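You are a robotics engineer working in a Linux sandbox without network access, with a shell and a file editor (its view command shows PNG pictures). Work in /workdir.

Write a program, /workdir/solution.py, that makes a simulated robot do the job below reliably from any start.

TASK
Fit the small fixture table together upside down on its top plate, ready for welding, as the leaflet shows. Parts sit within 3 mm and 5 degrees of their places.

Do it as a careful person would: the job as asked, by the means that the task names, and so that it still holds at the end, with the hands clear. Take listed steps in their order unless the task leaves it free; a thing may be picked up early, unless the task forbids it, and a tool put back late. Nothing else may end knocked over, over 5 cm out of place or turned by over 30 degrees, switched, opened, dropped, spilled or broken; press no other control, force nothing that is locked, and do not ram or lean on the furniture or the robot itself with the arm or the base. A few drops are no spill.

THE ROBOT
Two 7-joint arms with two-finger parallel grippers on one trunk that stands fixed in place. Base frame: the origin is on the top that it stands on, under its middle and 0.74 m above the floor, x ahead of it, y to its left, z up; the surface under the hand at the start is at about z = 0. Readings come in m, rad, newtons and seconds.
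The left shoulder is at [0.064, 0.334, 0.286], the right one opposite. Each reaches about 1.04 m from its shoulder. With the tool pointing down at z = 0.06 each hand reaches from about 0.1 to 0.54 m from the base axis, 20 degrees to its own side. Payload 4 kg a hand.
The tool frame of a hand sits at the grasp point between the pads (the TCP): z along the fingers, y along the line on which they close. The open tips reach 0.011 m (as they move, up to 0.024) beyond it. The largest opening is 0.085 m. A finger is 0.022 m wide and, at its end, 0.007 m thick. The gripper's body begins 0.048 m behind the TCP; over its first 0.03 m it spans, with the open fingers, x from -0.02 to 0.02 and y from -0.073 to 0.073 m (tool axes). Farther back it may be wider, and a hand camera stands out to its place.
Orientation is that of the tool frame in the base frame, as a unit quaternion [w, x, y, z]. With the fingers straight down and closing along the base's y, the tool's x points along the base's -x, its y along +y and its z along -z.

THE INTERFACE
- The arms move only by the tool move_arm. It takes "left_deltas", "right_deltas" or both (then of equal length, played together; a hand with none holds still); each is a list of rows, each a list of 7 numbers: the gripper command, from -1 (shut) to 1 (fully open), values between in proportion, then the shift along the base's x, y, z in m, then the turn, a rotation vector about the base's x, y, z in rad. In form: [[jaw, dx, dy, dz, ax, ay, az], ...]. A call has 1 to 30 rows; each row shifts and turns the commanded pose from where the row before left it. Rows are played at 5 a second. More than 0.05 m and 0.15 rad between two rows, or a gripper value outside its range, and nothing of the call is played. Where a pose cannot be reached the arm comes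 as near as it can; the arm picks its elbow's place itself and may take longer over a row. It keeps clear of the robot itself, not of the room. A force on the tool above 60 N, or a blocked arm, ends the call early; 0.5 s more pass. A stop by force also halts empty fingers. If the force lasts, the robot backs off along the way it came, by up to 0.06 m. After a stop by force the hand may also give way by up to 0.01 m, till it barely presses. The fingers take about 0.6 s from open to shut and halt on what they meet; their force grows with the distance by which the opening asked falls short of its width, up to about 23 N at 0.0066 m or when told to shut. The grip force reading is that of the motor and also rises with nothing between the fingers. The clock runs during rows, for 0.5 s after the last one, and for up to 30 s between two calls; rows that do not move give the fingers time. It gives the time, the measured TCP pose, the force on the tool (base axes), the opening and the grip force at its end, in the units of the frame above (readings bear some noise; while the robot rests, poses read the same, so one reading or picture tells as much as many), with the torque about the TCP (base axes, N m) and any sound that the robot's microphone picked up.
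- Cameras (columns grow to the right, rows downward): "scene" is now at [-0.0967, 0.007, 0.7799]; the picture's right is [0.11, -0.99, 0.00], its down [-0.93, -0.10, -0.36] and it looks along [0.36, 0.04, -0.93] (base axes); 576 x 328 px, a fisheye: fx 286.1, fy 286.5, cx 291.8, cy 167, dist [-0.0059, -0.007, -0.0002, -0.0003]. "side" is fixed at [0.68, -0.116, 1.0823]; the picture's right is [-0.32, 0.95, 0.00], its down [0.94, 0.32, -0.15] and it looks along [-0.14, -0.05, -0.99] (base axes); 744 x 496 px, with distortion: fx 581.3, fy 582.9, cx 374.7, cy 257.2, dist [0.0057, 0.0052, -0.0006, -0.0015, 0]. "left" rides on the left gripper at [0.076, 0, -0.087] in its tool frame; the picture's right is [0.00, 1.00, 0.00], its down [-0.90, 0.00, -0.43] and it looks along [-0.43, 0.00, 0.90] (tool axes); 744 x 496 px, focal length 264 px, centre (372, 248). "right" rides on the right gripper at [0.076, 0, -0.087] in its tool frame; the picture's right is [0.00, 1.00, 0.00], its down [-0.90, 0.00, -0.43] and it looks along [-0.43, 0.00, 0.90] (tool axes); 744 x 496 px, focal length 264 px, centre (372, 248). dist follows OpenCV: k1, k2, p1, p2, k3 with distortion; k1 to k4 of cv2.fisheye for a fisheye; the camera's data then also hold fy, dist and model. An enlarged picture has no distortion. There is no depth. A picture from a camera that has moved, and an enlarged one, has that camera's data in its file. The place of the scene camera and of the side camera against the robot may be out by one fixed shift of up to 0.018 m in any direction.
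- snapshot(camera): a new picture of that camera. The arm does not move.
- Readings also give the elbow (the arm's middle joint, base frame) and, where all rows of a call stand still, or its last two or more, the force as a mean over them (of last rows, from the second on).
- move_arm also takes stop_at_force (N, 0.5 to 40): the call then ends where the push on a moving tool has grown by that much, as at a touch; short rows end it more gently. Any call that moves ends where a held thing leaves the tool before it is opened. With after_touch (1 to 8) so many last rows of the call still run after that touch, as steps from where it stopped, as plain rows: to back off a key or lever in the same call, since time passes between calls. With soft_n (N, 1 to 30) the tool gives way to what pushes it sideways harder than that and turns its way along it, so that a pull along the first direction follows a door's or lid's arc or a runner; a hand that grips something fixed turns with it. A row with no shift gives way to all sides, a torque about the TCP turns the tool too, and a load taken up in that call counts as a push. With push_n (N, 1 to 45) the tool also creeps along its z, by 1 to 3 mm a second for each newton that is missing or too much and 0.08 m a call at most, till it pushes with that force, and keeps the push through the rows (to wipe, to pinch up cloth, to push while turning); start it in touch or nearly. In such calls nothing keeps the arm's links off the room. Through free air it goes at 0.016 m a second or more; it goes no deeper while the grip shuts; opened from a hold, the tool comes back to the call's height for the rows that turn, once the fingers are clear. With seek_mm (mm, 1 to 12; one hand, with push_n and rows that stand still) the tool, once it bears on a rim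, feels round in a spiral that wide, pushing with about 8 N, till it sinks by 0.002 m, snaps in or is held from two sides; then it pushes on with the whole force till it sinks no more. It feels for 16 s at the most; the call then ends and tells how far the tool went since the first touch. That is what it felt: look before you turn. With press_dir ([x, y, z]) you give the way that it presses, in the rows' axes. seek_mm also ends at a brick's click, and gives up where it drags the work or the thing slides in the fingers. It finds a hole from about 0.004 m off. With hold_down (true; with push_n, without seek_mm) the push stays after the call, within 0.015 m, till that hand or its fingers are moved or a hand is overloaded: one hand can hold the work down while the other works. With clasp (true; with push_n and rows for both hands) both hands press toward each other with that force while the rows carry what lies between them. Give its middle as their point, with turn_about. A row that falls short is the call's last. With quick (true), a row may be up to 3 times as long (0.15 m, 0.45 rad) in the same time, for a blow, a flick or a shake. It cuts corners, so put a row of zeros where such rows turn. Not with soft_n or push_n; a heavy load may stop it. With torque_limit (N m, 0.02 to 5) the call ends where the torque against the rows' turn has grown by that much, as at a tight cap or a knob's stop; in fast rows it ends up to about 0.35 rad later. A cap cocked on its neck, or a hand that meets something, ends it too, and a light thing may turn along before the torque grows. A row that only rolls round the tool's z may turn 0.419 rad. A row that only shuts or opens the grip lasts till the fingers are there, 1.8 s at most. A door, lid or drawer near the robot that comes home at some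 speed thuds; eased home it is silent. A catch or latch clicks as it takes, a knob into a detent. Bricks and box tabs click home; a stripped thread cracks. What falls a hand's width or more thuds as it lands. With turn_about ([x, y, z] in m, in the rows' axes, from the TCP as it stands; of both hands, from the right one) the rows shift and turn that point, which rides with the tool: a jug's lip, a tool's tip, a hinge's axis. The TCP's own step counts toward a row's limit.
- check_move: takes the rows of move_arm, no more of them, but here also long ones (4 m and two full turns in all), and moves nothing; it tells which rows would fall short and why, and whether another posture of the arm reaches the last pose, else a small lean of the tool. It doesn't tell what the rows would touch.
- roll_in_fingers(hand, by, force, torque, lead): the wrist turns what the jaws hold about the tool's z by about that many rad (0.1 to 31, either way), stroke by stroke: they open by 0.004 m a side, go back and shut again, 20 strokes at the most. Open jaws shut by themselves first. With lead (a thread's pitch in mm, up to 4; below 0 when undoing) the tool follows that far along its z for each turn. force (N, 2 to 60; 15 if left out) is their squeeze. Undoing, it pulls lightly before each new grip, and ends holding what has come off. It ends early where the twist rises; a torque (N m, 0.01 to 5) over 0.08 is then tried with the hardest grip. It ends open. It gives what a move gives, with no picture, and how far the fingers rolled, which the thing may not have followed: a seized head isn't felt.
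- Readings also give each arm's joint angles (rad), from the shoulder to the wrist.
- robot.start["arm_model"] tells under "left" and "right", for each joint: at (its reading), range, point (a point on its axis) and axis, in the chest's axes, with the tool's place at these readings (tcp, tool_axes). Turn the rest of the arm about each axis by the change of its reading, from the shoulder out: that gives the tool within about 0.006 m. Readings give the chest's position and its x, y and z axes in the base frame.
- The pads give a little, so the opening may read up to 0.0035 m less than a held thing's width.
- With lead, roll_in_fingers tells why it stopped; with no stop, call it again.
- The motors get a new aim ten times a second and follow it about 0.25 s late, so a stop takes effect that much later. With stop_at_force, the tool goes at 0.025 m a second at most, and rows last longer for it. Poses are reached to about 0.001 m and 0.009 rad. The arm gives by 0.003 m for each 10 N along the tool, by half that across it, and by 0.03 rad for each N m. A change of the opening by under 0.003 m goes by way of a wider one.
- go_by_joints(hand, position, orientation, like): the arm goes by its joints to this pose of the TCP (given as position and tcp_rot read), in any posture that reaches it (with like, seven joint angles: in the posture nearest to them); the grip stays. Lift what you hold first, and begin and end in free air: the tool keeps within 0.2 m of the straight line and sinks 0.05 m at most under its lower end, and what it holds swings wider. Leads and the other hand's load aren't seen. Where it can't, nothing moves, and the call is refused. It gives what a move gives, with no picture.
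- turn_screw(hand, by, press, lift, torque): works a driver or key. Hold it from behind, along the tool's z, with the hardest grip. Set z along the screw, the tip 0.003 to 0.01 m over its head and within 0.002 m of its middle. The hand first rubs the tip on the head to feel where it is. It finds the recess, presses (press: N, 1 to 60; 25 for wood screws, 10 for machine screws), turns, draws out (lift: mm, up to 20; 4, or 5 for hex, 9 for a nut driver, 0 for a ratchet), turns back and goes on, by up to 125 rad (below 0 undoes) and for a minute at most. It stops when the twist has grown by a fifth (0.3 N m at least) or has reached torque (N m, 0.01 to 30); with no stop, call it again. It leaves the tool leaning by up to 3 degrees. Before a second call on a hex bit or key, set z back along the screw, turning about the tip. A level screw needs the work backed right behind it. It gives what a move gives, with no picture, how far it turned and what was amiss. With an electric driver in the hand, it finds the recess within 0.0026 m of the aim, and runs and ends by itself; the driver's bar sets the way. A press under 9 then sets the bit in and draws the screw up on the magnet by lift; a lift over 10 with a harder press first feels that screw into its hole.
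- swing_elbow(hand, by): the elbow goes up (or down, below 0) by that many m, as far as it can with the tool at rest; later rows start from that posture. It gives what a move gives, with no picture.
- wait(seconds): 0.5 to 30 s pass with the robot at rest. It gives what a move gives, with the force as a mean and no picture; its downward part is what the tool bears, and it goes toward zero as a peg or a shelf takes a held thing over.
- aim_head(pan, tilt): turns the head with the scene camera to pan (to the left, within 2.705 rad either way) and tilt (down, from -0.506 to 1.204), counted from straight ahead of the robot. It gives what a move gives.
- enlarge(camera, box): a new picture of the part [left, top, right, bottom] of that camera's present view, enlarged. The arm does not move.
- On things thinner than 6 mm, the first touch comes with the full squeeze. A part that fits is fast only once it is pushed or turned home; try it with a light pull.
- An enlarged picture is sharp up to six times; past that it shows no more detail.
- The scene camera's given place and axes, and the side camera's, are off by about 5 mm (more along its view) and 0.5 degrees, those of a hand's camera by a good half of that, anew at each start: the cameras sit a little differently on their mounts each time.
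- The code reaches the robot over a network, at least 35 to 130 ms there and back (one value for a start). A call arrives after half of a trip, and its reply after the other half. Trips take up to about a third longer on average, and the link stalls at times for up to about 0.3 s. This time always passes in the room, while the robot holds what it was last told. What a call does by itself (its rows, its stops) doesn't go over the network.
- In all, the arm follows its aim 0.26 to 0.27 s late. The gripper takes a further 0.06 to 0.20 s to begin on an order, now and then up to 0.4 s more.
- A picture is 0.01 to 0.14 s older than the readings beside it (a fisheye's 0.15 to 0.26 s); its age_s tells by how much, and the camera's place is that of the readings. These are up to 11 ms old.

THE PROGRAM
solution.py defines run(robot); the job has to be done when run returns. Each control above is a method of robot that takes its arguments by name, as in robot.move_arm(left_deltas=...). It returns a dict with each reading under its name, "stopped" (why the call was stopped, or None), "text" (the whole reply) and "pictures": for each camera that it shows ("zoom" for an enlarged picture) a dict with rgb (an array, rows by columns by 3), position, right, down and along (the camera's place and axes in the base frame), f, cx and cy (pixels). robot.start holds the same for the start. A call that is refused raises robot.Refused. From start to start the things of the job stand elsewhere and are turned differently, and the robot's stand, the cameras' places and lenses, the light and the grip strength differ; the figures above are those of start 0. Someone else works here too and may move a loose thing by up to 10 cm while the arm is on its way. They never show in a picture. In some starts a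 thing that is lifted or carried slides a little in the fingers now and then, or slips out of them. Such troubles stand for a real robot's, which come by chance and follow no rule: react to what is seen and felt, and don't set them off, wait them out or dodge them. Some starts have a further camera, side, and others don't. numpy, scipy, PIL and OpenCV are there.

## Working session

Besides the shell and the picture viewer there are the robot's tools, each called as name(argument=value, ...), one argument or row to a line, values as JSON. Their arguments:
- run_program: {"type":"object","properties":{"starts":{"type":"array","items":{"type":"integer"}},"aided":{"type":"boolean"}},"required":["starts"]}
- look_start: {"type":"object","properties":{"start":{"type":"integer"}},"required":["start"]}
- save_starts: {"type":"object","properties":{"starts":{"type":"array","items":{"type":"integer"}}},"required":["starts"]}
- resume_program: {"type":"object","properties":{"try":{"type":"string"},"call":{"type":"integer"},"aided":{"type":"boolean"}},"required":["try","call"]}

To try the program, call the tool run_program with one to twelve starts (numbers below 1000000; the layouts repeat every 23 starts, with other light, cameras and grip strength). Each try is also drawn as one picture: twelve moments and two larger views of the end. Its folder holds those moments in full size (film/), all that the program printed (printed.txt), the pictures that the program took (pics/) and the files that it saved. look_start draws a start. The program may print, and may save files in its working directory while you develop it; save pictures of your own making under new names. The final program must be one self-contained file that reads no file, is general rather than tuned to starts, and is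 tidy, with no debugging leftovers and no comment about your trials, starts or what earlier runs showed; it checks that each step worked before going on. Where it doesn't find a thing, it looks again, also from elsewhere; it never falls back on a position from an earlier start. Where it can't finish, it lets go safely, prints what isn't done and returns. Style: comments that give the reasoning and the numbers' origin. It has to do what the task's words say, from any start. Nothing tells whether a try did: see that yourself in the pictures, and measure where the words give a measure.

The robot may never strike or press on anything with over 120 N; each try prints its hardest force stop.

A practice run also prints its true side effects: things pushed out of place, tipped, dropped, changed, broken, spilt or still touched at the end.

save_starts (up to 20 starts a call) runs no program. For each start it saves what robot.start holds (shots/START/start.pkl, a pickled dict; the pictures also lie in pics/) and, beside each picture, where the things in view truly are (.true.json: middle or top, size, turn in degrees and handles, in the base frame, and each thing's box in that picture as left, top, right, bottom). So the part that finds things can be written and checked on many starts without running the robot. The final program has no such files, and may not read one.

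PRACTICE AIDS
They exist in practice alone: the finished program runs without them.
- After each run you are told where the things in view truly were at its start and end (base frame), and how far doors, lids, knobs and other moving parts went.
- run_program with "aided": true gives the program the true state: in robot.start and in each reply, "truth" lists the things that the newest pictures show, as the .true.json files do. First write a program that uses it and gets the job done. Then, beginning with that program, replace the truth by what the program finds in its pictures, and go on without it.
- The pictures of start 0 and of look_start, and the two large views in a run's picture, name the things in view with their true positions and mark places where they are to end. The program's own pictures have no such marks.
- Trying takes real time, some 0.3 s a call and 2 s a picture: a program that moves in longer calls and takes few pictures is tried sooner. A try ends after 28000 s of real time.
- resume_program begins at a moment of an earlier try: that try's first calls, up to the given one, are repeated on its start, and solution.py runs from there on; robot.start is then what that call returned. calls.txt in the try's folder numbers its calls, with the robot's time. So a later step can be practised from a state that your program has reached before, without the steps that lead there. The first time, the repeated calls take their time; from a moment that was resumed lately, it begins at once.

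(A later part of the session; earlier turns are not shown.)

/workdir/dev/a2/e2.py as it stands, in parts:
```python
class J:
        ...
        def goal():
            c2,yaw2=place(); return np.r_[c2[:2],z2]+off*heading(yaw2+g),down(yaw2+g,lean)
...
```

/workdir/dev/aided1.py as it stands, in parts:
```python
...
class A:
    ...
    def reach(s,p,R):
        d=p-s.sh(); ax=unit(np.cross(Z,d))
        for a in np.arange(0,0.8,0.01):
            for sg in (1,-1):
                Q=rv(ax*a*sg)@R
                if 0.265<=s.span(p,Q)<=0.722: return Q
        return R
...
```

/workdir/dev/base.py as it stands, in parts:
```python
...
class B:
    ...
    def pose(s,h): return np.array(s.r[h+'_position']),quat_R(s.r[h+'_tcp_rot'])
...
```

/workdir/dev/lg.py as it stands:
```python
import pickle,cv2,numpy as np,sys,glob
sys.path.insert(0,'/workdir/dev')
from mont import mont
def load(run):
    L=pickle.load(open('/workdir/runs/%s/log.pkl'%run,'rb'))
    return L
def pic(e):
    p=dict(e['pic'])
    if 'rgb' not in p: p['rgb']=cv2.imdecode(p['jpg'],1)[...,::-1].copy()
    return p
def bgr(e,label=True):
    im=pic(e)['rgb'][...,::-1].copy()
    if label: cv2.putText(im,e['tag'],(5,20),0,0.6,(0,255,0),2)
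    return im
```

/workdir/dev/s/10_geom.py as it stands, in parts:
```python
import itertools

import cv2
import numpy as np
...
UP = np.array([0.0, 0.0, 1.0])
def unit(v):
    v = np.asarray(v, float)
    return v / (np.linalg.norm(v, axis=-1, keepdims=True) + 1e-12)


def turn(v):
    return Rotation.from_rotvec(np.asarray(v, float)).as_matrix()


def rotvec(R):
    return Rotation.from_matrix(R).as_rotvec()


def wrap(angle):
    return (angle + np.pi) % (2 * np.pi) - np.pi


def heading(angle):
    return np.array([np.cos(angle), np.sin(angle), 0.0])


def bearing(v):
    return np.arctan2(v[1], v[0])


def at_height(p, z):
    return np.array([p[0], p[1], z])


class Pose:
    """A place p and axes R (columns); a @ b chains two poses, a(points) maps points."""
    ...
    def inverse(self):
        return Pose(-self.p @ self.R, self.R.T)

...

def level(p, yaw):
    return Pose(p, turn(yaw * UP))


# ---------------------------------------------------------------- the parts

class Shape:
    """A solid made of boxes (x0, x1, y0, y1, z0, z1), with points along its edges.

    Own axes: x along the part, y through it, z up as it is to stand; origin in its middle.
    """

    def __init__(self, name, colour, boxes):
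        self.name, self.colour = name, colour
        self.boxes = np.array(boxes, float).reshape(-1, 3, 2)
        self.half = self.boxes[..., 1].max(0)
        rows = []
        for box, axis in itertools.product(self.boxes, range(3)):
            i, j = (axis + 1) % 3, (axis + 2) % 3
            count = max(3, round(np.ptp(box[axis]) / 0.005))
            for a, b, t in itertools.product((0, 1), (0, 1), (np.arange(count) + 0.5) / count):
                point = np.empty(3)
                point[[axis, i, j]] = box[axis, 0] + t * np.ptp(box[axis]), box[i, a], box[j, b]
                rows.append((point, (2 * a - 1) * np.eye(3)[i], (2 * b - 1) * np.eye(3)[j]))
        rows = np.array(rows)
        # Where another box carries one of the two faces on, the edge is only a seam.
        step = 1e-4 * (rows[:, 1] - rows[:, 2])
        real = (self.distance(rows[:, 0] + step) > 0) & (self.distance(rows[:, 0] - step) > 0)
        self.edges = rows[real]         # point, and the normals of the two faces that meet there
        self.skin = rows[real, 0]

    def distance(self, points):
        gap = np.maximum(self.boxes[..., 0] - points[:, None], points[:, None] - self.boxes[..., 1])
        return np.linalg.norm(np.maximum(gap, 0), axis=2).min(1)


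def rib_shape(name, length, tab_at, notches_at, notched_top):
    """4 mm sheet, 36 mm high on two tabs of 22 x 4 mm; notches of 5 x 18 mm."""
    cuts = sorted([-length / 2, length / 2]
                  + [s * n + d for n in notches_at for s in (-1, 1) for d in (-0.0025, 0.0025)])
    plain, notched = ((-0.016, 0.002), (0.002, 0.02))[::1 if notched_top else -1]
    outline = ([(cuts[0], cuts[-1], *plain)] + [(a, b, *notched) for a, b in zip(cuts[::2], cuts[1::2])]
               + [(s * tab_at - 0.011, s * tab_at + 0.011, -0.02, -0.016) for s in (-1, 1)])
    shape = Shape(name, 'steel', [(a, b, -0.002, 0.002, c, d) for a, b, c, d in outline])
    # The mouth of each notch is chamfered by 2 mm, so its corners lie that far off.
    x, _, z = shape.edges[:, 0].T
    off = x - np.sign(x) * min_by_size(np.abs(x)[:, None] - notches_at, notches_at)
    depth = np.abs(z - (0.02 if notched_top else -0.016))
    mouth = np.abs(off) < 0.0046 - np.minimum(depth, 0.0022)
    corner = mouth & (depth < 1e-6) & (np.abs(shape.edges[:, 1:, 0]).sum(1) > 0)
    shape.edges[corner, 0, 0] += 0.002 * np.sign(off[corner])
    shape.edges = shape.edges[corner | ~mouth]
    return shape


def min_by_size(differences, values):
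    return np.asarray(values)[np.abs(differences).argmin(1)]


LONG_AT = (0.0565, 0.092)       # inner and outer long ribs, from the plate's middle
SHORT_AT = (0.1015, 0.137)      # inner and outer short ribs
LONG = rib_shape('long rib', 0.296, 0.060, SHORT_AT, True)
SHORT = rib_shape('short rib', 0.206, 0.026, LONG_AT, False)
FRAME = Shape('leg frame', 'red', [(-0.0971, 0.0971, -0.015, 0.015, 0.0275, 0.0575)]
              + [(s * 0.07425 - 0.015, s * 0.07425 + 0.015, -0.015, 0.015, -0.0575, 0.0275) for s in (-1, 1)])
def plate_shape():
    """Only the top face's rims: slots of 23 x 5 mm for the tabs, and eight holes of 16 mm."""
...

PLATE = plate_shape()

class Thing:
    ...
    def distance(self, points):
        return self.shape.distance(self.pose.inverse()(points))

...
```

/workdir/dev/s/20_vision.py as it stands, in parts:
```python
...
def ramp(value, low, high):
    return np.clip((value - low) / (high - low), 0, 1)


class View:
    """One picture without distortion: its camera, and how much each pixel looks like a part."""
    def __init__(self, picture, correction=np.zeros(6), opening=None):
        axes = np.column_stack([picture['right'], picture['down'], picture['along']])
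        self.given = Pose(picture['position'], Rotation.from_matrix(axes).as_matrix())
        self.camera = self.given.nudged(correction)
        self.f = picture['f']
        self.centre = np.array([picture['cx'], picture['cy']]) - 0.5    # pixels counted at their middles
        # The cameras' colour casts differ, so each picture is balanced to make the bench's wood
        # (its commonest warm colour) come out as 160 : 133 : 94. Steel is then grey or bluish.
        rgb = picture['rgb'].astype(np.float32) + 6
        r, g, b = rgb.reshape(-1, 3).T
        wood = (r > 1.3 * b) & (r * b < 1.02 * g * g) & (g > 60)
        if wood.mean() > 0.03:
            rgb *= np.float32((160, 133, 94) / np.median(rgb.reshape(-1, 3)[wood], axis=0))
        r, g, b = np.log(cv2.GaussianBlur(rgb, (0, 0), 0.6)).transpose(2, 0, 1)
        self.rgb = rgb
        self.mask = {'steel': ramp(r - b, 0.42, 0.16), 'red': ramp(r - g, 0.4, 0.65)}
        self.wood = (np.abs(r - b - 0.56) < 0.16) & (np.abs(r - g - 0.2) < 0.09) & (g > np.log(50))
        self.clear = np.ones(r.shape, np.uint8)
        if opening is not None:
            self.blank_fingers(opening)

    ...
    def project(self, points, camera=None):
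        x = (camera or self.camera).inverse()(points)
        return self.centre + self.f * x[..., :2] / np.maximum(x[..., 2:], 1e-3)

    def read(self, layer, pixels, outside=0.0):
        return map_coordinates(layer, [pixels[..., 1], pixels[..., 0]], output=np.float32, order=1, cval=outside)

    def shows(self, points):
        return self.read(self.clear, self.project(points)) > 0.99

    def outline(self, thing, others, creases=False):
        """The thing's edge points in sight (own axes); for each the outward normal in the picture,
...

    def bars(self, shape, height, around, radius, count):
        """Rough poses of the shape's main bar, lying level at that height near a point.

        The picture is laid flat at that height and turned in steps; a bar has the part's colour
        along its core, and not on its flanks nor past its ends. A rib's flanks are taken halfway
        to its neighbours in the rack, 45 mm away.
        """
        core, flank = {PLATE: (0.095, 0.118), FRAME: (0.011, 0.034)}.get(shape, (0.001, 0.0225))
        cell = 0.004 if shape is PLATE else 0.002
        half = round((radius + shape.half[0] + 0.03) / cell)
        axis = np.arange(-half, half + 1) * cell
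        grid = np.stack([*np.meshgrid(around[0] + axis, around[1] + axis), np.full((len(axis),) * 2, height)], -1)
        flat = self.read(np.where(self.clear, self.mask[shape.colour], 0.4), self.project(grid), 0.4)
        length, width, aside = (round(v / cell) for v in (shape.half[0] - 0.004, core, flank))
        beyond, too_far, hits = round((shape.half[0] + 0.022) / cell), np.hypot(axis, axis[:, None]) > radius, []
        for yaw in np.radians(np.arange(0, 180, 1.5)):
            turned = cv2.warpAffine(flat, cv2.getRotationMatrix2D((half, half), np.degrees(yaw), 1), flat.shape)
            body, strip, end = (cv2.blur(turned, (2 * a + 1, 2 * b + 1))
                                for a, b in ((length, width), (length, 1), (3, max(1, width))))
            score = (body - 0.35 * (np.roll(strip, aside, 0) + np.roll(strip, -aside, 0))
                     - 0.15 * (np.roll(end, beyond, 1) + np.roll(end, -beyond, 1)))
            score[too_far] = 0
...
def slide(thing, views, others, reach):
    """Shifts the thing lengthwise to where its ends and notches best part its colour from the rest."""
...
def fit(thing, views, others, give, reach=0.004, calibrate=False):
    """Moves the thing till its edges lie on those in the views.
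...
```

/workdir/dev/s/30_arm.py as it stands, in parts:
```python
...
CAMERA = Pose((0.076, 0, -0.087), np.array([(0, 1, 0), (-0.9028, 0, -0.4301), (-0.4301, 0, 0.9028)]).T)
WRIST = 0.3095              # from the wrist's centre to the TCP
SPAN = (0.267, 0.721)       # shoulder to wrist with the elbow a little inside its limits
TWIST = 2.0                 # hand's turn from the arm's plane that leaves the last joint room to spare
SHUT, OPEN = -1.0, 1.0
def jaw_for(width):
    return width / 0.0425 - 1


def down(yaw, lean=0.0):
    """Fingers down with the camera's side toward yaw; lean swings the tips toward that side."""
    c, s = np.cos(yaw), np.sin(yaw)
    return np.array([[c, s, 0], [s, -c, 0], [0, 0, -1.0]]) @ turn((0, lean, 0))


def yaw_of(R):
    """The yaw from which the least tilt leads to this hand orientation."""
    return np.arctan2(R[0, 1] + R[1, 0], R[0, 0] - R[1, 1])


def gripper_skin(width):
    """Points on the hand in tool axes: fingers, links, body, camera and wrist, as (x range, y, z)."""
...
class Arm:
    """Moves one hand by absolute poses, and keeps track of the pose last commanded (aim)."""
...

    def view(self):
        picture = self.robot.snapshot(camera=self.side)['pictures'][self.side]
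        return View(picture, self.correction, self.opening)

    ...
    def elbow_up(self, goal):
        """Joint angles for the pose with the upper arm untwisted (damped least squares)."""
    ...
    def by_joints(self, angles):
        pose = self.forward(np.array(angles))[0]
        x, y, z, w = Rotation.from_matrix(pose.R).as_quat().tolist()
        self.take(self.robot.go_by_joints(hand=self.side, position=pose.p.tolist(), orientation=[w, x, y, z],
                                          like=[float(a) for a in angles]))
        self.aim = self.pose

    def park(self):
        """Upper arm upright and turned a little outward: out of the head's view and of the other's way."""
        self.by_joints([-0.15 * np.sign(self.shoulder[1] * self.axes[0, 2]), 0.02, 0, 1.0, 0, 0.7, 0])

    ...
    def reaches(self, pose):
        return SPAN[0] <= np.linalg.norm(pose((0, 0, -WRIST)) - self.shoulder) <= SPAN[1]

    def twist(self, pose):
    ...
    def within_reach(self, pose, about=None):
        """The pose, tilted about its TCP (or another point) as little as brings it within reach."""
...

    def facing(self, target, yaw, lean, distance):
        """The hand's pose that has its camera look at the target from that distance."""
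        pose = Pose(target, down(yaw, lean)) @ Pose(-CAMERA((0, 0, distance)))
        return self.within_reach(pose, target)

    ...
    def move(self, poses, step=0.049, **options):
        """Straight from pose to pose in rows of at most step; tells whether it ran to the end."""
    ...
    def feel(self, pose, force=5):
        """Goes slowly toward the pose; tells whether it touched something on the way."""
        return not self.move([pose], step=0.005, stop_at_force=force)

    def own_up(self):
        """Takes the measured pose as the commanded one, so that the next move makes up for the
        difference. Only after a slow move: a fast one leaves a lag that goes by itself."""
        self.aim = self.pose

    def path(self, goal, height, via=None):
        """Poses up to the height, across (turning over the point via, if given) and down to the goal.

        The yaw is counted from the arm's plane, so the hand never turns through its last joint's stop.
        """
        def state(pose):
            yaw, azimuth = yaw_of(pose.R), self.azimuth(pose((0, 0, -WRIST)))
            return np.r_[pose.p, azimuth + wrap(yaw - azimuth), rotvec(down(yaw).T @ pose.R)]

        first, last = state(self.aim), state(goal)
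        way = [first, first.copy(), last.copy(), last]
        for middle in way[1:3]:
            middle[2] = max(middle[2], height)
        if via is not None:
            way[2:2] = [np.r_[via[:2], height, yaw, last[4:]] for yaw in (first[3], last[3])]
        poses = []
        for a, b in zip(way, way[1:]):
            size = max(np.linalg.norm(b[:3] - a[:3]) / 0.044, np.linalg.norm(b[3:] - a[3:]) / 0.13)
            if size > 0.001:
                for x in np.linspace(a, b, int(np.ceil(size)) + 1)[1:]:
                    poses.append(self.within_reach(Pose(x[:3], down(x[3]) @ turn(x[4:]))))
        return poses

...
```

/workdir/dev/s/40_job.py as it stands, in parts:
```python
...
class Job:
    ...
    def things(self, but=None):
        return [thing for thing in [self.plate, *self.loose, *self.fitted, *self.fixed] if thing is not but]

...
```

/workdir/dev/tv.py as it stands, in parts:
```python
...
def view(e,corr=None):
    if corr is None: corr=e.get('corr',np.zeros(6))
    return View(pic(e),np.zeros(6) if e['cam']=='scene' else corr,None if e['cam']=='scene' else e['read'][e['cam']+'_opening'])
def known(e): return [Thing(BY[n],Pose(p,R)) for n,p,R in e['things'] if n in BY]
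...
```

View /tmp/a.png

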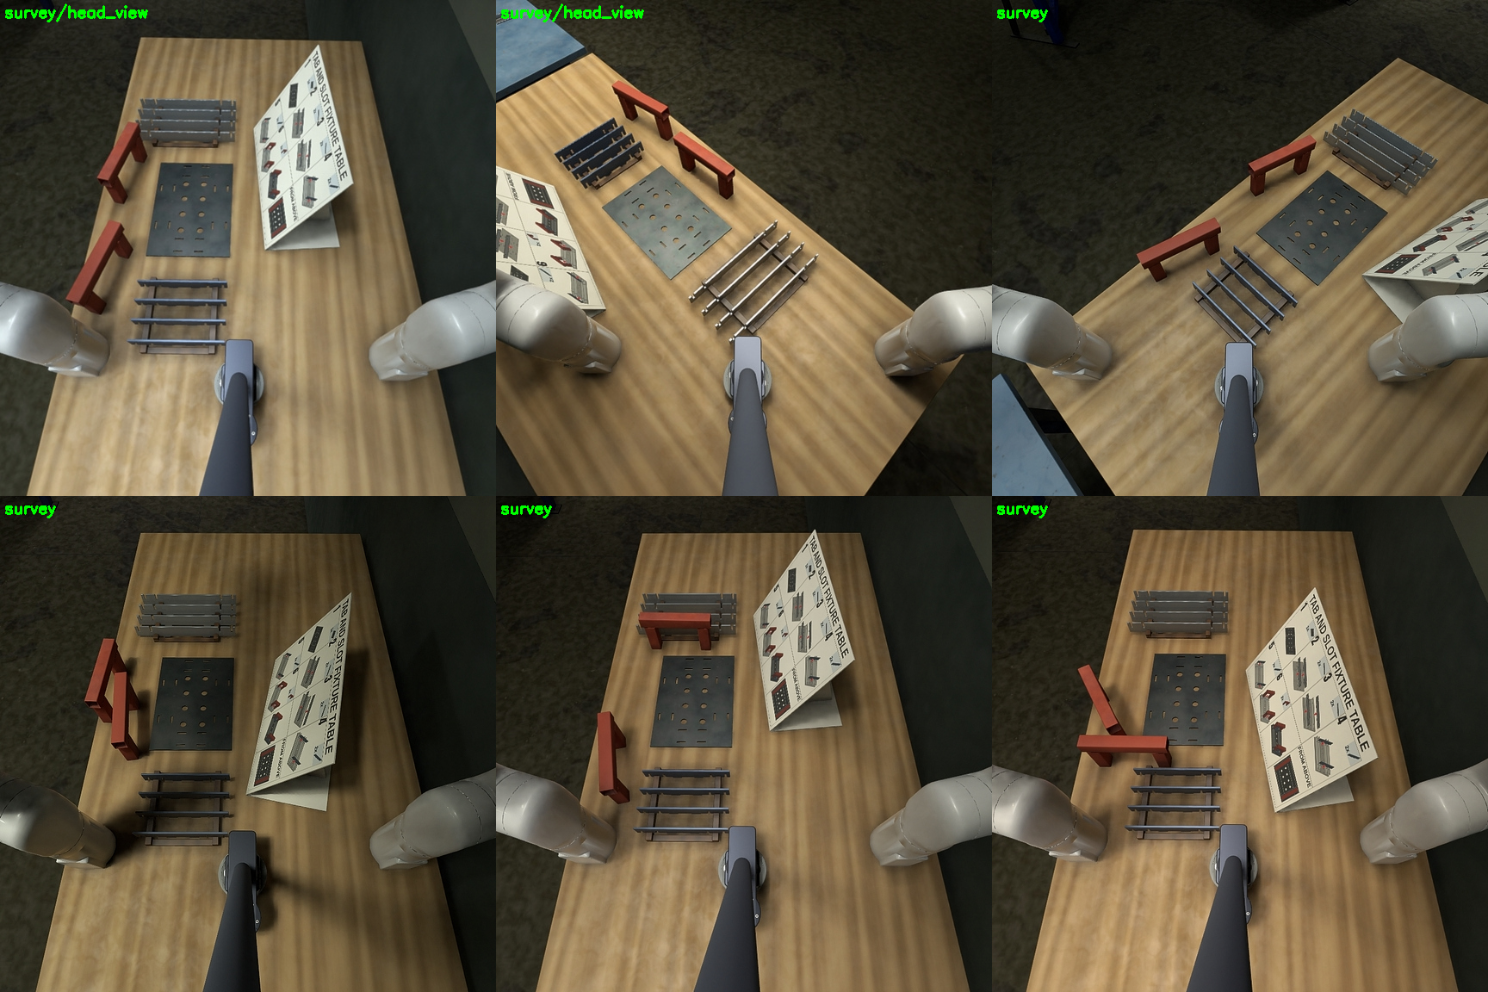

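```bash
cd /workdir; cp -r dev/s dev/s_old; cat > /tmp/t4.py <<'E'
exec(open('/workdir/dev/tv.py').read())
import pickle
st=pickle.load(open('shots/3/start.pkl','rb')); m=st['arm_model']['left']; P=np.array(m['point']); print(P, np.array(m['axis']), m['tcp'])
print(np.linalg.norm(P[3]-P[1]),np.linalg.norm(P[5]-P[3]))
L=load('016_start24'); v=view(L[0])
for px in ((240,385),(215,385),(265,385),(240,408),(240,362)):
    u=np.array(px)*576/496; ray=v.camera.R@np.r_[(u-v.centre)/v.f,1]; print(px,(v.camera.p-ray*v.camera.p[2]/ray[2])*1e3)
E
python /tmp/t4.py
python - <<'E'
import re
s=open('/workdir/dev/s/10_geom.py').read()
s=s.replace('''import itertools

import cv2''','''import functools
import itertools
from collections import namedtuple

import cv2''')
s=s.replace('''    return Rotation.from_rotvec(np.asarray(v, float)).as_matrix()''','''    return cv2.Rodrigues(np.array(v, float))[0]''')
s=s.replace('''def level(p, yaw):
    return Pose(p, turn(yaw * UP))
''','''def level(p, yaw):
    return Pose(p, turn(yaw * UP))


def rolled(angle, about_z=0.0):
    """A turn about the line along x at that height."""
    return Pose(about_z * UP, turn((angle, 0, 0))) @ Pose(-about_z * UP)


ENDWISE = (Pose(), level((0, 0, 0), np.pi))     # every part is the same when turned end for end
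''')
s=s.replace('''    off = x - np.sign(x) * min_by_size(np.abs(x)[:, None] - notches_at, notches_at)
''','''    off = x - np.sign(x) * np.where(np.abs(x) < np.mean(notches_at), *notches_at)
''')
s=re.sub(r'def min_by_size.*?\n\n\n','',s,flags=re.S)
s=s[:s.index('PLATE = plate_shape()')]+'''def rack_shape(comb_at):
    """Two combs, 18 mm high and with four slots 45 mm apart, joined by two low rails."""
    teeth = [(-0.0865, -0.0705), (-0.0645, -0.0255), (-0.0195, 0.0195), (0.0255, 0.0645), (0.0705, 0.0865)]
    return Shape('rack', 'brown',
                 [(x - 0.006, x + 0.006, *tooth, 0, COMB_TOP) for x in (-comb_at, comb_at) for tooth in teeth]
                 + [(-comb_at, comb_at, y - 0.006, y + 0.006, 0, 0.008) for y in (-0.0805, 0.0805)])


def tip_length(width):
    """How far the fingertips reach beyond the TCP: 24 mm shut, 11 mm open, along an arc."""
    return 0.024 - 0.013 * (width / 0.085) ** 2


@functools.cache
def hand_shape(width):
    """The hand in tool axes at that opening: pads, their two links, body, camera and wrist."""
    half, body = width / 2, 0.066 + 0.007 * width / 0.085
    finger = [(0.011, half + 0.007, -0.012, tip_length(width)), (0.014, half + 0.016, -0.03, -0.012),
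              (0.018, min(body, half + 0.04), -0.048, -0.03)]
    return Shape('hand', 'black',
                 [(-x, x, *sorted((s * half, s * y)), a, b) for x, y, a, b in finger for s in (-1, 1)]
                 + [(-0.02, 0.02, -body, body, -0.078, -0.048), (0.02, 0.11, -0.03, 0.03, -0.12, -0.07),
                    (-0.045, 0.045, -0.045, 0.045, -0.36, -0.078)])


COMB_TOP = 0.018
SLOTS = 0.045 * np.array([-1.5, -0.5, 0.5, 1.5])
PLATE = plate_shape()
RACK = {LONG: rack_shape(0.0885), SHORT: rack_shape(0.074)}
# The leaflet is an A3 sheet on an easel: its profile as (y, z), and a stack of boxes that covers it.
EASEL = ((-0.0965, 0), (0.0385, 0.265), (0.0965, 0))
LEAFLET = Shape('leaflet', 'steel', [(-0.21, 0.21, -0.0965 + 0.135 * t, 0.0965 - 0.058 * t, 0.265 * t, 0.265 * (t + 1 / 16))
                                     for t in np.arange(16) / 16])
COLUMN = Shape('column', 'white', [(-0.047, 0.047, -0.047, 0.047, 0, 0.33)])    # under a shoulder
POST = Shape('post', 'black', [(-0.02, 0.02, -0.02, 0.02, 0, 0.7)])             # under the head


class Thing:
    """A shape at a pose in the base frame."""

    def __init__(self, shape, pose):
        self.shape, self.pose = shape, pose

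    def points(self):
        return self.pose(self.shape.skin)

    def bounds(self):
        corners = self.pose(self.shape.corners)
        return corners.min(0), corners.max(0)

    def gap(self, other, enough=0.03):
        """The least distance between the two things, if it is less than enough."""
        for a, b in ((self, other), (other, self)):
            into, low, high = a.pose.inverse() @ b.pose, a.shape.low - enough, a.shape.high + enough
            corners = into(b.shape.corners)
            if (corners.min(0) > high).any() or (corners.max(0) < low).any():
                break
            points = into(b.shape.skin)
            enough = a.shape.distance(points[((points > low) & (points < high)).all(1)]).min(initial=enough)
        return enough

    def hides(self, eye, points):
        """Which of the points it hides from the eye (rays against its boxes)."""
        into = self.pose.inverse()
        start = into(points)
        ray = into(eye) - start
        ray[np.abs(ray) < 1e-9] = 1e-9
        cross = (self.shape.boxes - start[:, None, :, None]) / ray[:, None, :, None]
        enter, leave = cross.min(3).max(2), cross.max(3).min(2)
        return ((enter < leave) & (leave > 0) & (enter < 1)).any(1)


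def in_line(a, b, within):
    """Whether two long things at these poses would take up the same ground."""
    along, across = b.R[:, 0] @ (a.p - b.p), np.cross(b.R[:, 0], a.p - b.p)[2]
    return abs(along) < 0.1 and abs(across) < within and abs(a.R[:, 0] @ b.R[:, 0]) > 0.95
'''
s=s.replace('''        self.half = self.boxes[..., 1].max(0)
''','''        self.low, self.high = self.boxes[..., 0].min(0), self.boxes[..., 1].max(0)
        self.corners = np.array([corner for box in self.boxes for corner in itertools.product(*box)])
''')
open('/workdir/dev/s/10_geom.py','w').write(s)
s=open('/workdir/dev/s/20_vision.py').read()
s=s.replace('shape.half[','shape.high[')
s=s.replace("ramp(r - g, 0.4, 0.65)","ramp(r - g - 0.6 * (g - b), 0.15, 0.38)")
s=re.sub(r'def in_line.*?\n\n\n','',s,flags=re.S)
open('/workdir/dev/s/20_vision.py','w').write(s)
E
```

```text
[[ 0.06  0.33 -0.13]
 [ 0.06  0.33  0.  ]
 [ 0.16  0.29  0.18]
 [ 0.25  0.23  0.36]
 [ 0.43  0.33  0.31]
 [ 0.51  0.38  0.29]
 [ 0.51  0.38  0.12]] [[ 0.    0.   -1.  ]
 [ 0.51  0.86  0.  ]
 [ 0.43 -0.26  0.86]
 [-0.39  0.81  0.43]
 [ 0.83  0.51 -0.23]
 [-0.53  0.85 -0.  ]
 [ 0.    0.   -1.  ]] [0.513, 0.3834, -0.0233]
0.42086768704665367 0.31443163008832303
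(240, 385) [-15.64  15.11   0.  ]
(215, 385) [-15.69  68.5    0.  ]
(265, 385) [-15.59 -38.28   0.  ]
(240, 408) [-60.16  14.65   0.  ]
(240, 362) [31.48 15.6   0.  ]
```

```bash
cd /workdir; python - <<'E'
import re
s=open('/workdir/dev/s/10_geom.py').read()
s=s.replace("(-0.02, 0.02, -0.02, 0.02, 0, 0.7)])             #","(-0.018, 0.018, -0.018, 0.018, 0, 0.7)])         #")
open('/workdir/dev/s/10_geom.py','w').write(s)
s=open('/workdir/dev/s/30_arm.py').read()
s=re.sub(r'def gripper_skin.*?\n\n\n','',s,flags=re.S)
s=s.replace('''WRIST = 0.3095              # from the wrist's centre to the TCP
SPAN = (0.267, 0.721)       # shoulder to wrist with the elbow a little inside its limits
''','''UPPER, FORE, WRIST = 0.4209, 0.3144, 0.3095     # upper arm, forearm, and wrist's centre to TCP
SPAN = (0.267, 0.721)       # shoulder to wrist with the elbow a little inside its limits
BEND = 1.9                  # the same for the angle between forearm and hand
''')
s=s.replace('''    def view(self):
        picture''','''    def view(self):
        self.robot.wait(seconds=0.5)        # a picture is older than its camera's data: let the arm settle
        picture''')
s=s.replace('''        return SPAN[0] <= np.linalg.norm(pose((0, 0, -WRIST)) - self.shoulder) <= SPAN[1]
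''','''        """Whether the arm takes the pose with its elbow up and its wrist neither over nor behind the shoulder."""
        line = pose.p - WRIST * pose.R[:, 2] - self.shoulder
        span, out = np.linalg.norm(line), np.hypot(line[0], line[1])
        if not SPAN[0] <= span <= SPAN[1] or out < 0.12 or line[0] < -0.6 * out:
            return False
        slope = np.arctan2(line[2], out) - np.arccos((span ** 2 + FORE ** 2 - UPPER ** 2) / (2 * span * FORE))
        return (np.cos(slope) * heading(bearing(line)) + np.sin(slope) * UP) @ pose.R[:, 2] > np.cos(BEND)
''')
s=s.replace('''    def facing(self, target, yaw, lean, distance):
        """The hand's pose that has its camera look at the target from that distance."""
        pose = Pose(target, down(yaw, lean)) @ Pose(-CAMERA((0, 0, distance)))
''','''    def facing(self, target, yaw, lean, distance, above):
        """The hand's pose that shows the target from that distance, above the picture's middle by that tangent."""
        pose = Pose(target, down(yaw, lean)) @ Pose(-CAMERA((0, -above * distance, distance)))
''')
i=s.index('    def path(self')
s=s[:i]+'''    def legs(self, goal, height, via):
        """Lists of poses: up to the height, across (turning over the point via, if given), down to the goal.

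        The yaw is counted from the arm's plane, so the hand never turns through its last joint's stop.
        """
        def state(pose):
            yaw, azimuth = yaw_of(pose.R), self.azimuth(pose((0, 0, -WRIST)))
            return np.r_[pose.p, azimuth + wrap(yaw - azimuth), rotvec(down(yaw).T @ pose.R)]

        first, last = state(self.aim), state(goal)
        way = [first, first.copy(), last.copy(), last]
        for middle in way[1:3]:
            middle[2] = max(middle[2], height)
        if via is not None:
            way[2:2] = [np.r_[via[:2], height, yaw, (first[4:] + last[4:]) / 2] for yaw in (first[3], last[3])]
        legs = []
        for a, b in zip(way, way[1:]):
            count = np.ceil(max(np.linalg.norm(b[:3] - a[:3]) / 0.044, np.linalg.norm(b[3:] - a[3:]) / 0.13, 1))
            legs.append([self.within_reach(Pose(x[:3], down(x[3]) @ turn(x[4:])))
                         for x in np.linspace(a, b, 3 * int(count) + 1)])
        return legs

    def follow(self, legs):
        """Every third pose makes a row. Each leg's first row stands still, so that no corner is cut."""
        return self.move([pose for leg in legs if not np.allclose(leg[0].p, leg[-1].p) or not np.allclose(leg[0].R, leg[-1].R)
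                          for pose in leg[::3]][1:] or [self.aim])

    def astray(self):
        return (np.linalg.norm(self.pose.p - self.aim.p) > 0.012
                or np.linalg.norm(rotvec(self.pose.R @ self.aim.R.T)) > 0.08)
'''
open('/workdir/dev/s/30_arm.py','w').write(s)
E
cat >> dev/s/20_vision.py <<'E'


def centre_line(views, layers, pose, shape):
    """The straight line near a rough level pose along which all views have the most of their layers."""
    stations, top = np.linspace(-0.85, 0.85, 13), 0.15 if shape is FRAME else 0.075
    across, heights = np.linspace(-0.03, 0.03, 21), np.linspace(0, top, 26)
    grid = level(at_height(pose.p, 0), bearing(pose.R[:, 0]))(
        np.stack(np.meshgrid(stations * shape.high[0], across, heights, indexing='ij'), -1))
    volume = sum(view.read(cv2.GaussianBlur(layer, (0, 0), 0.01 * view.f / np.linalg.norm(view.camera.p - pose.p)),
                           view.project(grid), 0.3) for view, layer in zip(views, layers))
    a, h, b, k = np.indices(volume.shape[1:] * 2).reshape(4, -1)        # both ends' cells
    total = sum(cut[np.int32(a + t * (b - a) + 0.5), np.int32(h + t * (k - h) + 0.5)]
                for t, cut in zip(np.linspace(0, 1, len(stations)), volume))
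    best = total.argmax()
    first, last = grid[0, a[best], h[best]], grid[-1, b[best], k[best]]
    along = unit(last - first)
    side = unit(np.cross(UP, along))
    return Pose((first + last) / 2, np.column_stack([along, side, np.cross(along, side)]))
E
python - <<'E'
s=open('/workdir/dev/s/20_vision.py').read()
s=s.replace('''    def bars(self, shape, height, around, radius, count):
''','''    def cover(self, thing):
        """The pixels that the thing covers, and two more all round."""
        layer = np.zeros(self.clear.shape, np.uint8)
        for box in thing.pose(thing.shape.corners).reshape(-1, 8, 3):
            if self.camera.inverse()(box)[:, 2].min() > 0.02:
                cv2.fillConvexPoly(layer, cv2.convexHull(np.int32(np.round(self.project(box)))), 1)
        return cv2.dilate(layer, np.ones((5, 5))) > 0

    def unexplained(self, shape, known):
        """How much each pixel looks like a part of that shape that is not among the known things."""
        layer = self.mask[shape.colour].copy()
        r, g, b = np.log(cv2.GaussianBlur(self.rgb, (0, 0), 0.6)).transpose(2, 0, 1)
        if shape is SHORT:
            layer *= ramp(b - r, 0.12, 0.28)        # blued steel; the plate and the long ribs are grey
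        for thing in known:
            cover = self.cover(thing)
            if thing.shape is PLATE and shape is LONG and cover.any():
                # Lit alike, a long rib is about twice as bright as the plate round it.
                ground = cv2.medianBlur(np.uint8(40 * np.where(cover, g, np.median(g[cover]))), 81) / 40
                layer[cover] *= ramp(g - ground, 0.12, 0.35)[cover]
            elif thing.shape in (shape, LEAFLET, COLUMN) or (thing.shape is SHORT and shape is LONG):
                layer[cover] = np.minimum(layer[cover], 0.3)
        return np.where(self.clear, layer, 0.3)

    def bars(self, shape, height, around, radius, count, layer=None):
''')
s=s.replace('''        flat = self.read(np.where(self.clear, self.mask[shape.colour], 0.4), self.project(grid), 0.4)
''','''        layer = np.where(self.clear, self.mask[shape.colour], 0.4) if layer is None else layer
        flat = self.read(layer, self.project(grid), 0.4)
''')
open('/workdir/dev/s/20_vision.py','w').write(s)
E
```

```text
(no output)
```

```bash
cd /workdir; rm dev/s/40_job.py; cat > dev/s/40_plan.py <<'E'
# ---------------------------------------------------------------- planning

# The leaflet's steps 2 to 6: each part's place in the plate's axes. Seated ribs have their tabs
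# 4 mm deep in the 5 mm plate; the frames stand on it, between the inner and the outer short rib.
PLACES = ([(LONG, level((0, s * y, 0.0185), 0)) for y in LONG_AT for s in (-1, 1)]
          + [(SHORT, level((s * x, 0, 0.0185), np.pi / 2)) for x in SHORT_AT for s in (-1, 1)]
          + [(FRAME, level((s * np.mean(SHORT_AT), 0, 0.06), np.pi / 2)) for s in (-1, 1)])
STANDS = {LONG: 0.024, SHORT: 0.024, FRAME: 0.0575}     # height of the middle, in a rack or on the bench
MIDDLE = {LONG: 0.002, SHORT: 0.002, FRAME: 0.0425}     # the middle of the bar that is gripped, in own axes
# The TCP in the part's axes: 31 mm of a rib and all of a frame's bar lie between the pads. On ribs
# it is 8 mm toward the camera, whose weight then rests on the part's middle.
GRIP = {LONG: (0.008, 0, 0.013), SHORT: (0.008, 0, 0.013), FRAME: (0, 0, 0.0455)}
WIDE = {LONG: 0.021, SHORT: 0.021, FRAME: 0.051}        # opening to come down over a part
SLACK = 0.035       # a part that slides farther than this in the fingers has left them
RUN_UP = 0.045      # the last of the way to a grip goes straight along the fingers
# What the hand fills above a rib while it takes or fits it, in the rib's axes.
HEADROOM = Shape('headroom', None, [(-0.05, 0.05, -0.068, 0.068, 0.06, 0.2)])

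# pose: the part as it will lie between the pads; tool: the TCP in its axes; start: the TCP before
# the fingers shut, with the opening width; upright: whether it is a grip from the part's top.
Grip = namedtuple('Grip', 'cost pose tool start width upright')
Plan = namedtuple('Plan', 'part grip goal')


class Scene:
    """What is known of the bench, and the choice of grips, ways and places on it."""

    def __init__(self, arm, plate):
        self.arm, self.plate = arm, plate
        self.loose, self.fitted = [], {}        # parts yet to fit; parts fitted, by their index in PLACES
        self.racks = {}
        self.fixed = [Thing(COLUMN, Pose(arm.shoulder * (1, s, 0))) for s in (-1, 1)] + [Thing(POST, Pose())]
        self.ground = []                        # the views that show where the bench is bare

    def parts(self, shape=None):
        return [part for part in (*self.loose, *self.fitted.values()) if shape in (None, part.shape)]

    def things(self, *but):
        return [thing for thing in (self.plate, *self.parts(), *self.racks.values(), *self.fixed) if thing not in but]

    def missing(self, shape):
        return sum(kind is shape for kind, _ in PLACES) - len(self.parts(shape))

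    def forget(self, part):
        self.loose = [other for other in self.loose if other is not part]
        self.fitted = {index: other for index, other in self.fitted.items() if other is not part}

    def place(self, index):
        return self.plate.pose @ PLACES[index][1]

    def slots(self, shape):
        return [self.racks[shape].pose @ Pose((0, y, STANDS[shape])) for y in SLOTS]

    def stands(self, part):
        """Whether a frame stands on the bench, or a rib in its rack (where it has 9 degrees of play)."""
        if abs(part.pose.p[2] - STANDS[part.shape]) > 0.002 or abs(part.pose.R[2, 0]) > 0.02 or part.pose.R[2, 2] < 0.975:
            return False
        return part.shape is FRAME or any(in_line(part.pose, slot, 0.006) for slot in self.slots(part.shape))

    def room(self, thing, *but, enough=0.03):
        """The least gap between the thing and all else. Tall things get 4 mm more: they meet the
        hand's body and wrist, whose places are less sure than the fingers'."""
        return min(thing.bounds()[0][2], *(thing.gap(other, enough + 0.004) - 0.004 * (other.shape in (FRAME, LEAFLET))
                                           for other in self.things(*but)))

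    # -- ways

    def route(self, goal, load, floor):
        """The lowest way for the hand that passes everything by 10 mm; failing that, the roomiest.

        load is the held part in tool axes, or None. It is taken to hang as low as a slide could leave it,
        and may be turned over the plate, where its ends have the most room.
        """
        arm, hand = self.arm, hand_shape(round(max(self.arm.opening, 0.0425 * (self.arm.jaw + 1)), 3))
        vias = [None]
        if load and abs(wrap(yaw_of(goal.R) - yaw_of(arm.aim.R))) > 0.3:
            vias += [self.plate.pose((0, y, 0)) for y in (0, -0.03, 0.03)]
        best, found = 0.001, None
        for height, via in itertools.product(np.arange(max(floor, min(arm.aim.p[2], goal.p[2])), 0.45, 0.015), vias):
            legs, gap = arm.legs(goal, height, via), 0.01
            for pose in itertools.chain(*legs[1:-1]):
                movers = [Thing(hand, pose)] + ([Thing(load.shape, pose @ load.pose + (0.01 - SLACK) * UP)] if load else [])
                gap = min(gap, *(self.room(mover, enough=0.01) for mover in movers))
                if gap <= best:
                    break
            else:
                best, found = gap + 1e-4, legs
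                if best > 0.01:
                    break
        return found

    # -- grips

    def top_grips(self, part):
        """Grips on the two faces, from the top edge.

        A lean in the part's plane keeps the pads flat on it and brings near and far places within reach.
        A rib may also be tipped by the shutting fingers: within its play if it stands in the rack, and by
        up to 40 degrees if it lies with its top edge free, so that one finger gets under it.
        """
        shape, pose, pivot = part.shape, part.pose, -0.016
        leans, tips = np.arange(-0.4, 0.41, 0.05), [0]
        if shape is not FRAME and self.stands(part):
            pivot = COMB_TOP - 0.003 - STANDS[shape]
            pose, tips = level(pose((0, 0, pivot)), bearing(pose.R[:, 0])) + -pivot * UP, np.arange(-0.15, 0.151, 0.01)
        elif shape is not FRAME:
            leans, tips = leans[::2], np.arange(-0.7, 0.71, 0.1)
        for end, lean, tip in itertools.product(ENDWISE, leans, tips):
            tipped = pose @ end @ rolled(tip, pivot)
            # A steep scoop is 6 mm shallower, or the lower finger would meet the bench under the rack.
            tool = Pose(GRIP[shape], down(0, lean)) + 0.006 * (abs(tip) > 0.45) * UP
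            width = round(WIDE[shape] + 0.013 * abs(tip), 3)
            edge = (tipped.inverse() @ part.pose)((0, 0, shape.high[2]))[1]
            aside = np.sign(edge) * max(0, abs(edge) - (width / 2 - shape.high[1] - 0.002))
            cost = 2 * abs(lean) + 10 * abs(tip) + 20 * max(0, abs(tip) - 0.12) * (pivot > -0.016)
            yield Grip(cost, tipped, tool, tipped @ (tool + (0, aside, 0)), width, True)

    def side_grips(self, part):
        """Grips across the bar of a part that lies on its side; on a rib only the fingertips get hold."""
        shape = part.shape
        if shape is FRAME:
            width, bite, tips, shifts = WIDE[FRAME], 0.025, [0], (0, -0.025, 0.025)
        else:       # the shifts stay clear of the tabs
            width, bite, tips, shifts = 0.044, 0.002, (0, -0.1, 0.1, -0.2, 0.2), (0, -0.03, 0.03) if shape is LONG else (0,)
        for end, lean, tip, shift in itertools.product(ENDWISE, np.arange(-0.3, 0.31, 0.1), tips, shifts):
            tipped = part.pose @ end @ rolled(tip, MIDDLE[shape])
            side = np.sign(tipped.R[2, 1])
            tool = Pose((shift, side * (shape.high[1] - bite + tip_length(width)), MIDDLE[shape]),
                        turn((-side * np.pi / 2, 0, 0)) @ down(0, lean))
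            yield Grip(6 * abs(lean) + 10 * abs(tip) + 40 * abs(shift), tipped, tool, tipped @ tool, width, False)

    def plan(self, part, grips, goals, *but):
        """The first of the goals that one of the grips can take the part to, with the easiest such grip."""
        arm = self.arm
        grips = [grip for grip in grips if grip.start.R[2, 2] < -0.56       # at most 56 degrees from upright
                 and all(map(arm.reaches, (grip.start, grip.pose @ grip.tool + 0.02 * UP)))]

        @functools.cache
        def roomy(k):
            hand, start = hand_shape(grips[k].width), grips[k].start
            return all(Thing(hand, pose).gap(part, 0.002) > 0.001 and self.room(Thing(hand, pose), part, *but, enough=0.002) > 0.0012
                       for pose in (start @ Pose(-back * UP) for back in np.linspace(0, RUN_UP, 4)))

        for goal in goals if any(map(roomy, np.argsort([grip.cost for grip in grips]))) else ():
            options = []
            for (k, grip), end in itertools.product(enumerate(grips), ENDWISE):
                put = goal @ end @ grip.tool
                if put.R[2, 2] < 0.05 and arm.reaches(put) and arm.reaches(put + 0.04 * UP):
                    twists = np.abs([arm.twist(grip.start), arm.twist(put), arm.twist(Pose(put.p, grip.start.R))])
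                    options.append((grip.cost + 0.1 * twists.sum() + 5 * max(0, twists.max() - TWIST), k, goal @ end))
            for _, k, end in sorted(options, key=lambda option: option[0]):
                hand = hand_shape(grips[k].width)
                if roomy(k) and all(self.room(Thing(hand, end @ grips[k].tool @ Pose(-back * UP)), part, *but, enough=0.002) > 0.0012
                                    for back in (0, RUN_UP)):
                    return Plan(part, grips[k], end)
        return None

    # -- places

    def open_to(self, part, pose, *but):
        """Whether no other loose part lies at that pose or over it."""
        return all(Thing(part.shape, pose + rise * UP).gap(other, 0.002) > 0.001
                   for other in self.loose if other not in (part, *but) for rise in (0, 0.02, 0.04, 0.06))

    def in_the_way(self, frame, margin):
        """Whether the frame is where the hand will be for one of the ribs that are left."""
        poses = [self.place(index) for index, (shape, _) in enumerate(PLACES) if index not in self.fitted and shape is not FRAME]
        poses += [part.pose for part in self.loose if part.shape is not FRAME]
        return any(Thing(HEADROOM, pose).gap(frame) < margin for pose in poses)

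    def spots(self, frame, *but):
        """Poses in which the frame can stand on bare bench, in nobody's way; the nearest first."""
        steps, base = np.arange(-0.45, 0.451, 0.015), bearing(self.plate.pose.R[:, 0])
        x, y, yaw = (grid.ravel() for grid in np.meshgrid(steps, steps, base + np.arange(6) * np.pi / 6))
        middle = np.column_stack([frame.pose.p[0] + x, frame.pose.p[1] + y, np.zeros(len(x))])
        along, across = (np.column_stack([np.cos(a), np.sin(a), np.zeros(len(a))]) for a in (yaw, yaw + np.pi / 2))
        keep = np.argsort(np.hypot(x, y) + 0.015 * np.abs(wrap(2 * (yaw - bearing(frame.pose.R[:, 0])))))
        for a, b in itertools.product((-0.1, -0.05, 0.05, 0.1), (-0.032, 0.032)):       # all round both feet
            points = middle[keep] + a * along[keep] + b * across[keep]
            keep = keep[np.any([view.shows(points) & (view.read(view.wood, view.project(points)) > 0.5)
                                for view in self.ground], axis=0)]
        for k in keep:
            spot = Thing(FRAME, level(middle[k] + STANDS[FRAME] * UP, yaw[k]))
            if (all(spot.gap(other) > 0.02 for other in self.things(frame, *but)) and not self.in_the_way(spot, 0.014)
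                    and self.arm.reaches(spot.pose @ Pose(GRIP[FRAME], down(0)))):
                yield spot.pose

    def beds(self, rib, goal, *but):
        """Poses in which a rib can lie flat on a rack's combs and be scooped up from there."""
        for shape, y, side in itertools.product((LONG, SHORT), (0, -0.022, 0.022, -0.04, 0.04, -0.05, 0.05, -0.06, 0.06), (-1, 1)):
            bed = Thing(rib.shape, self.racks[shape].pose @ Pose((0, y, COMB_TOP + 0.002)) @ rolled(side * np.pi / 2))
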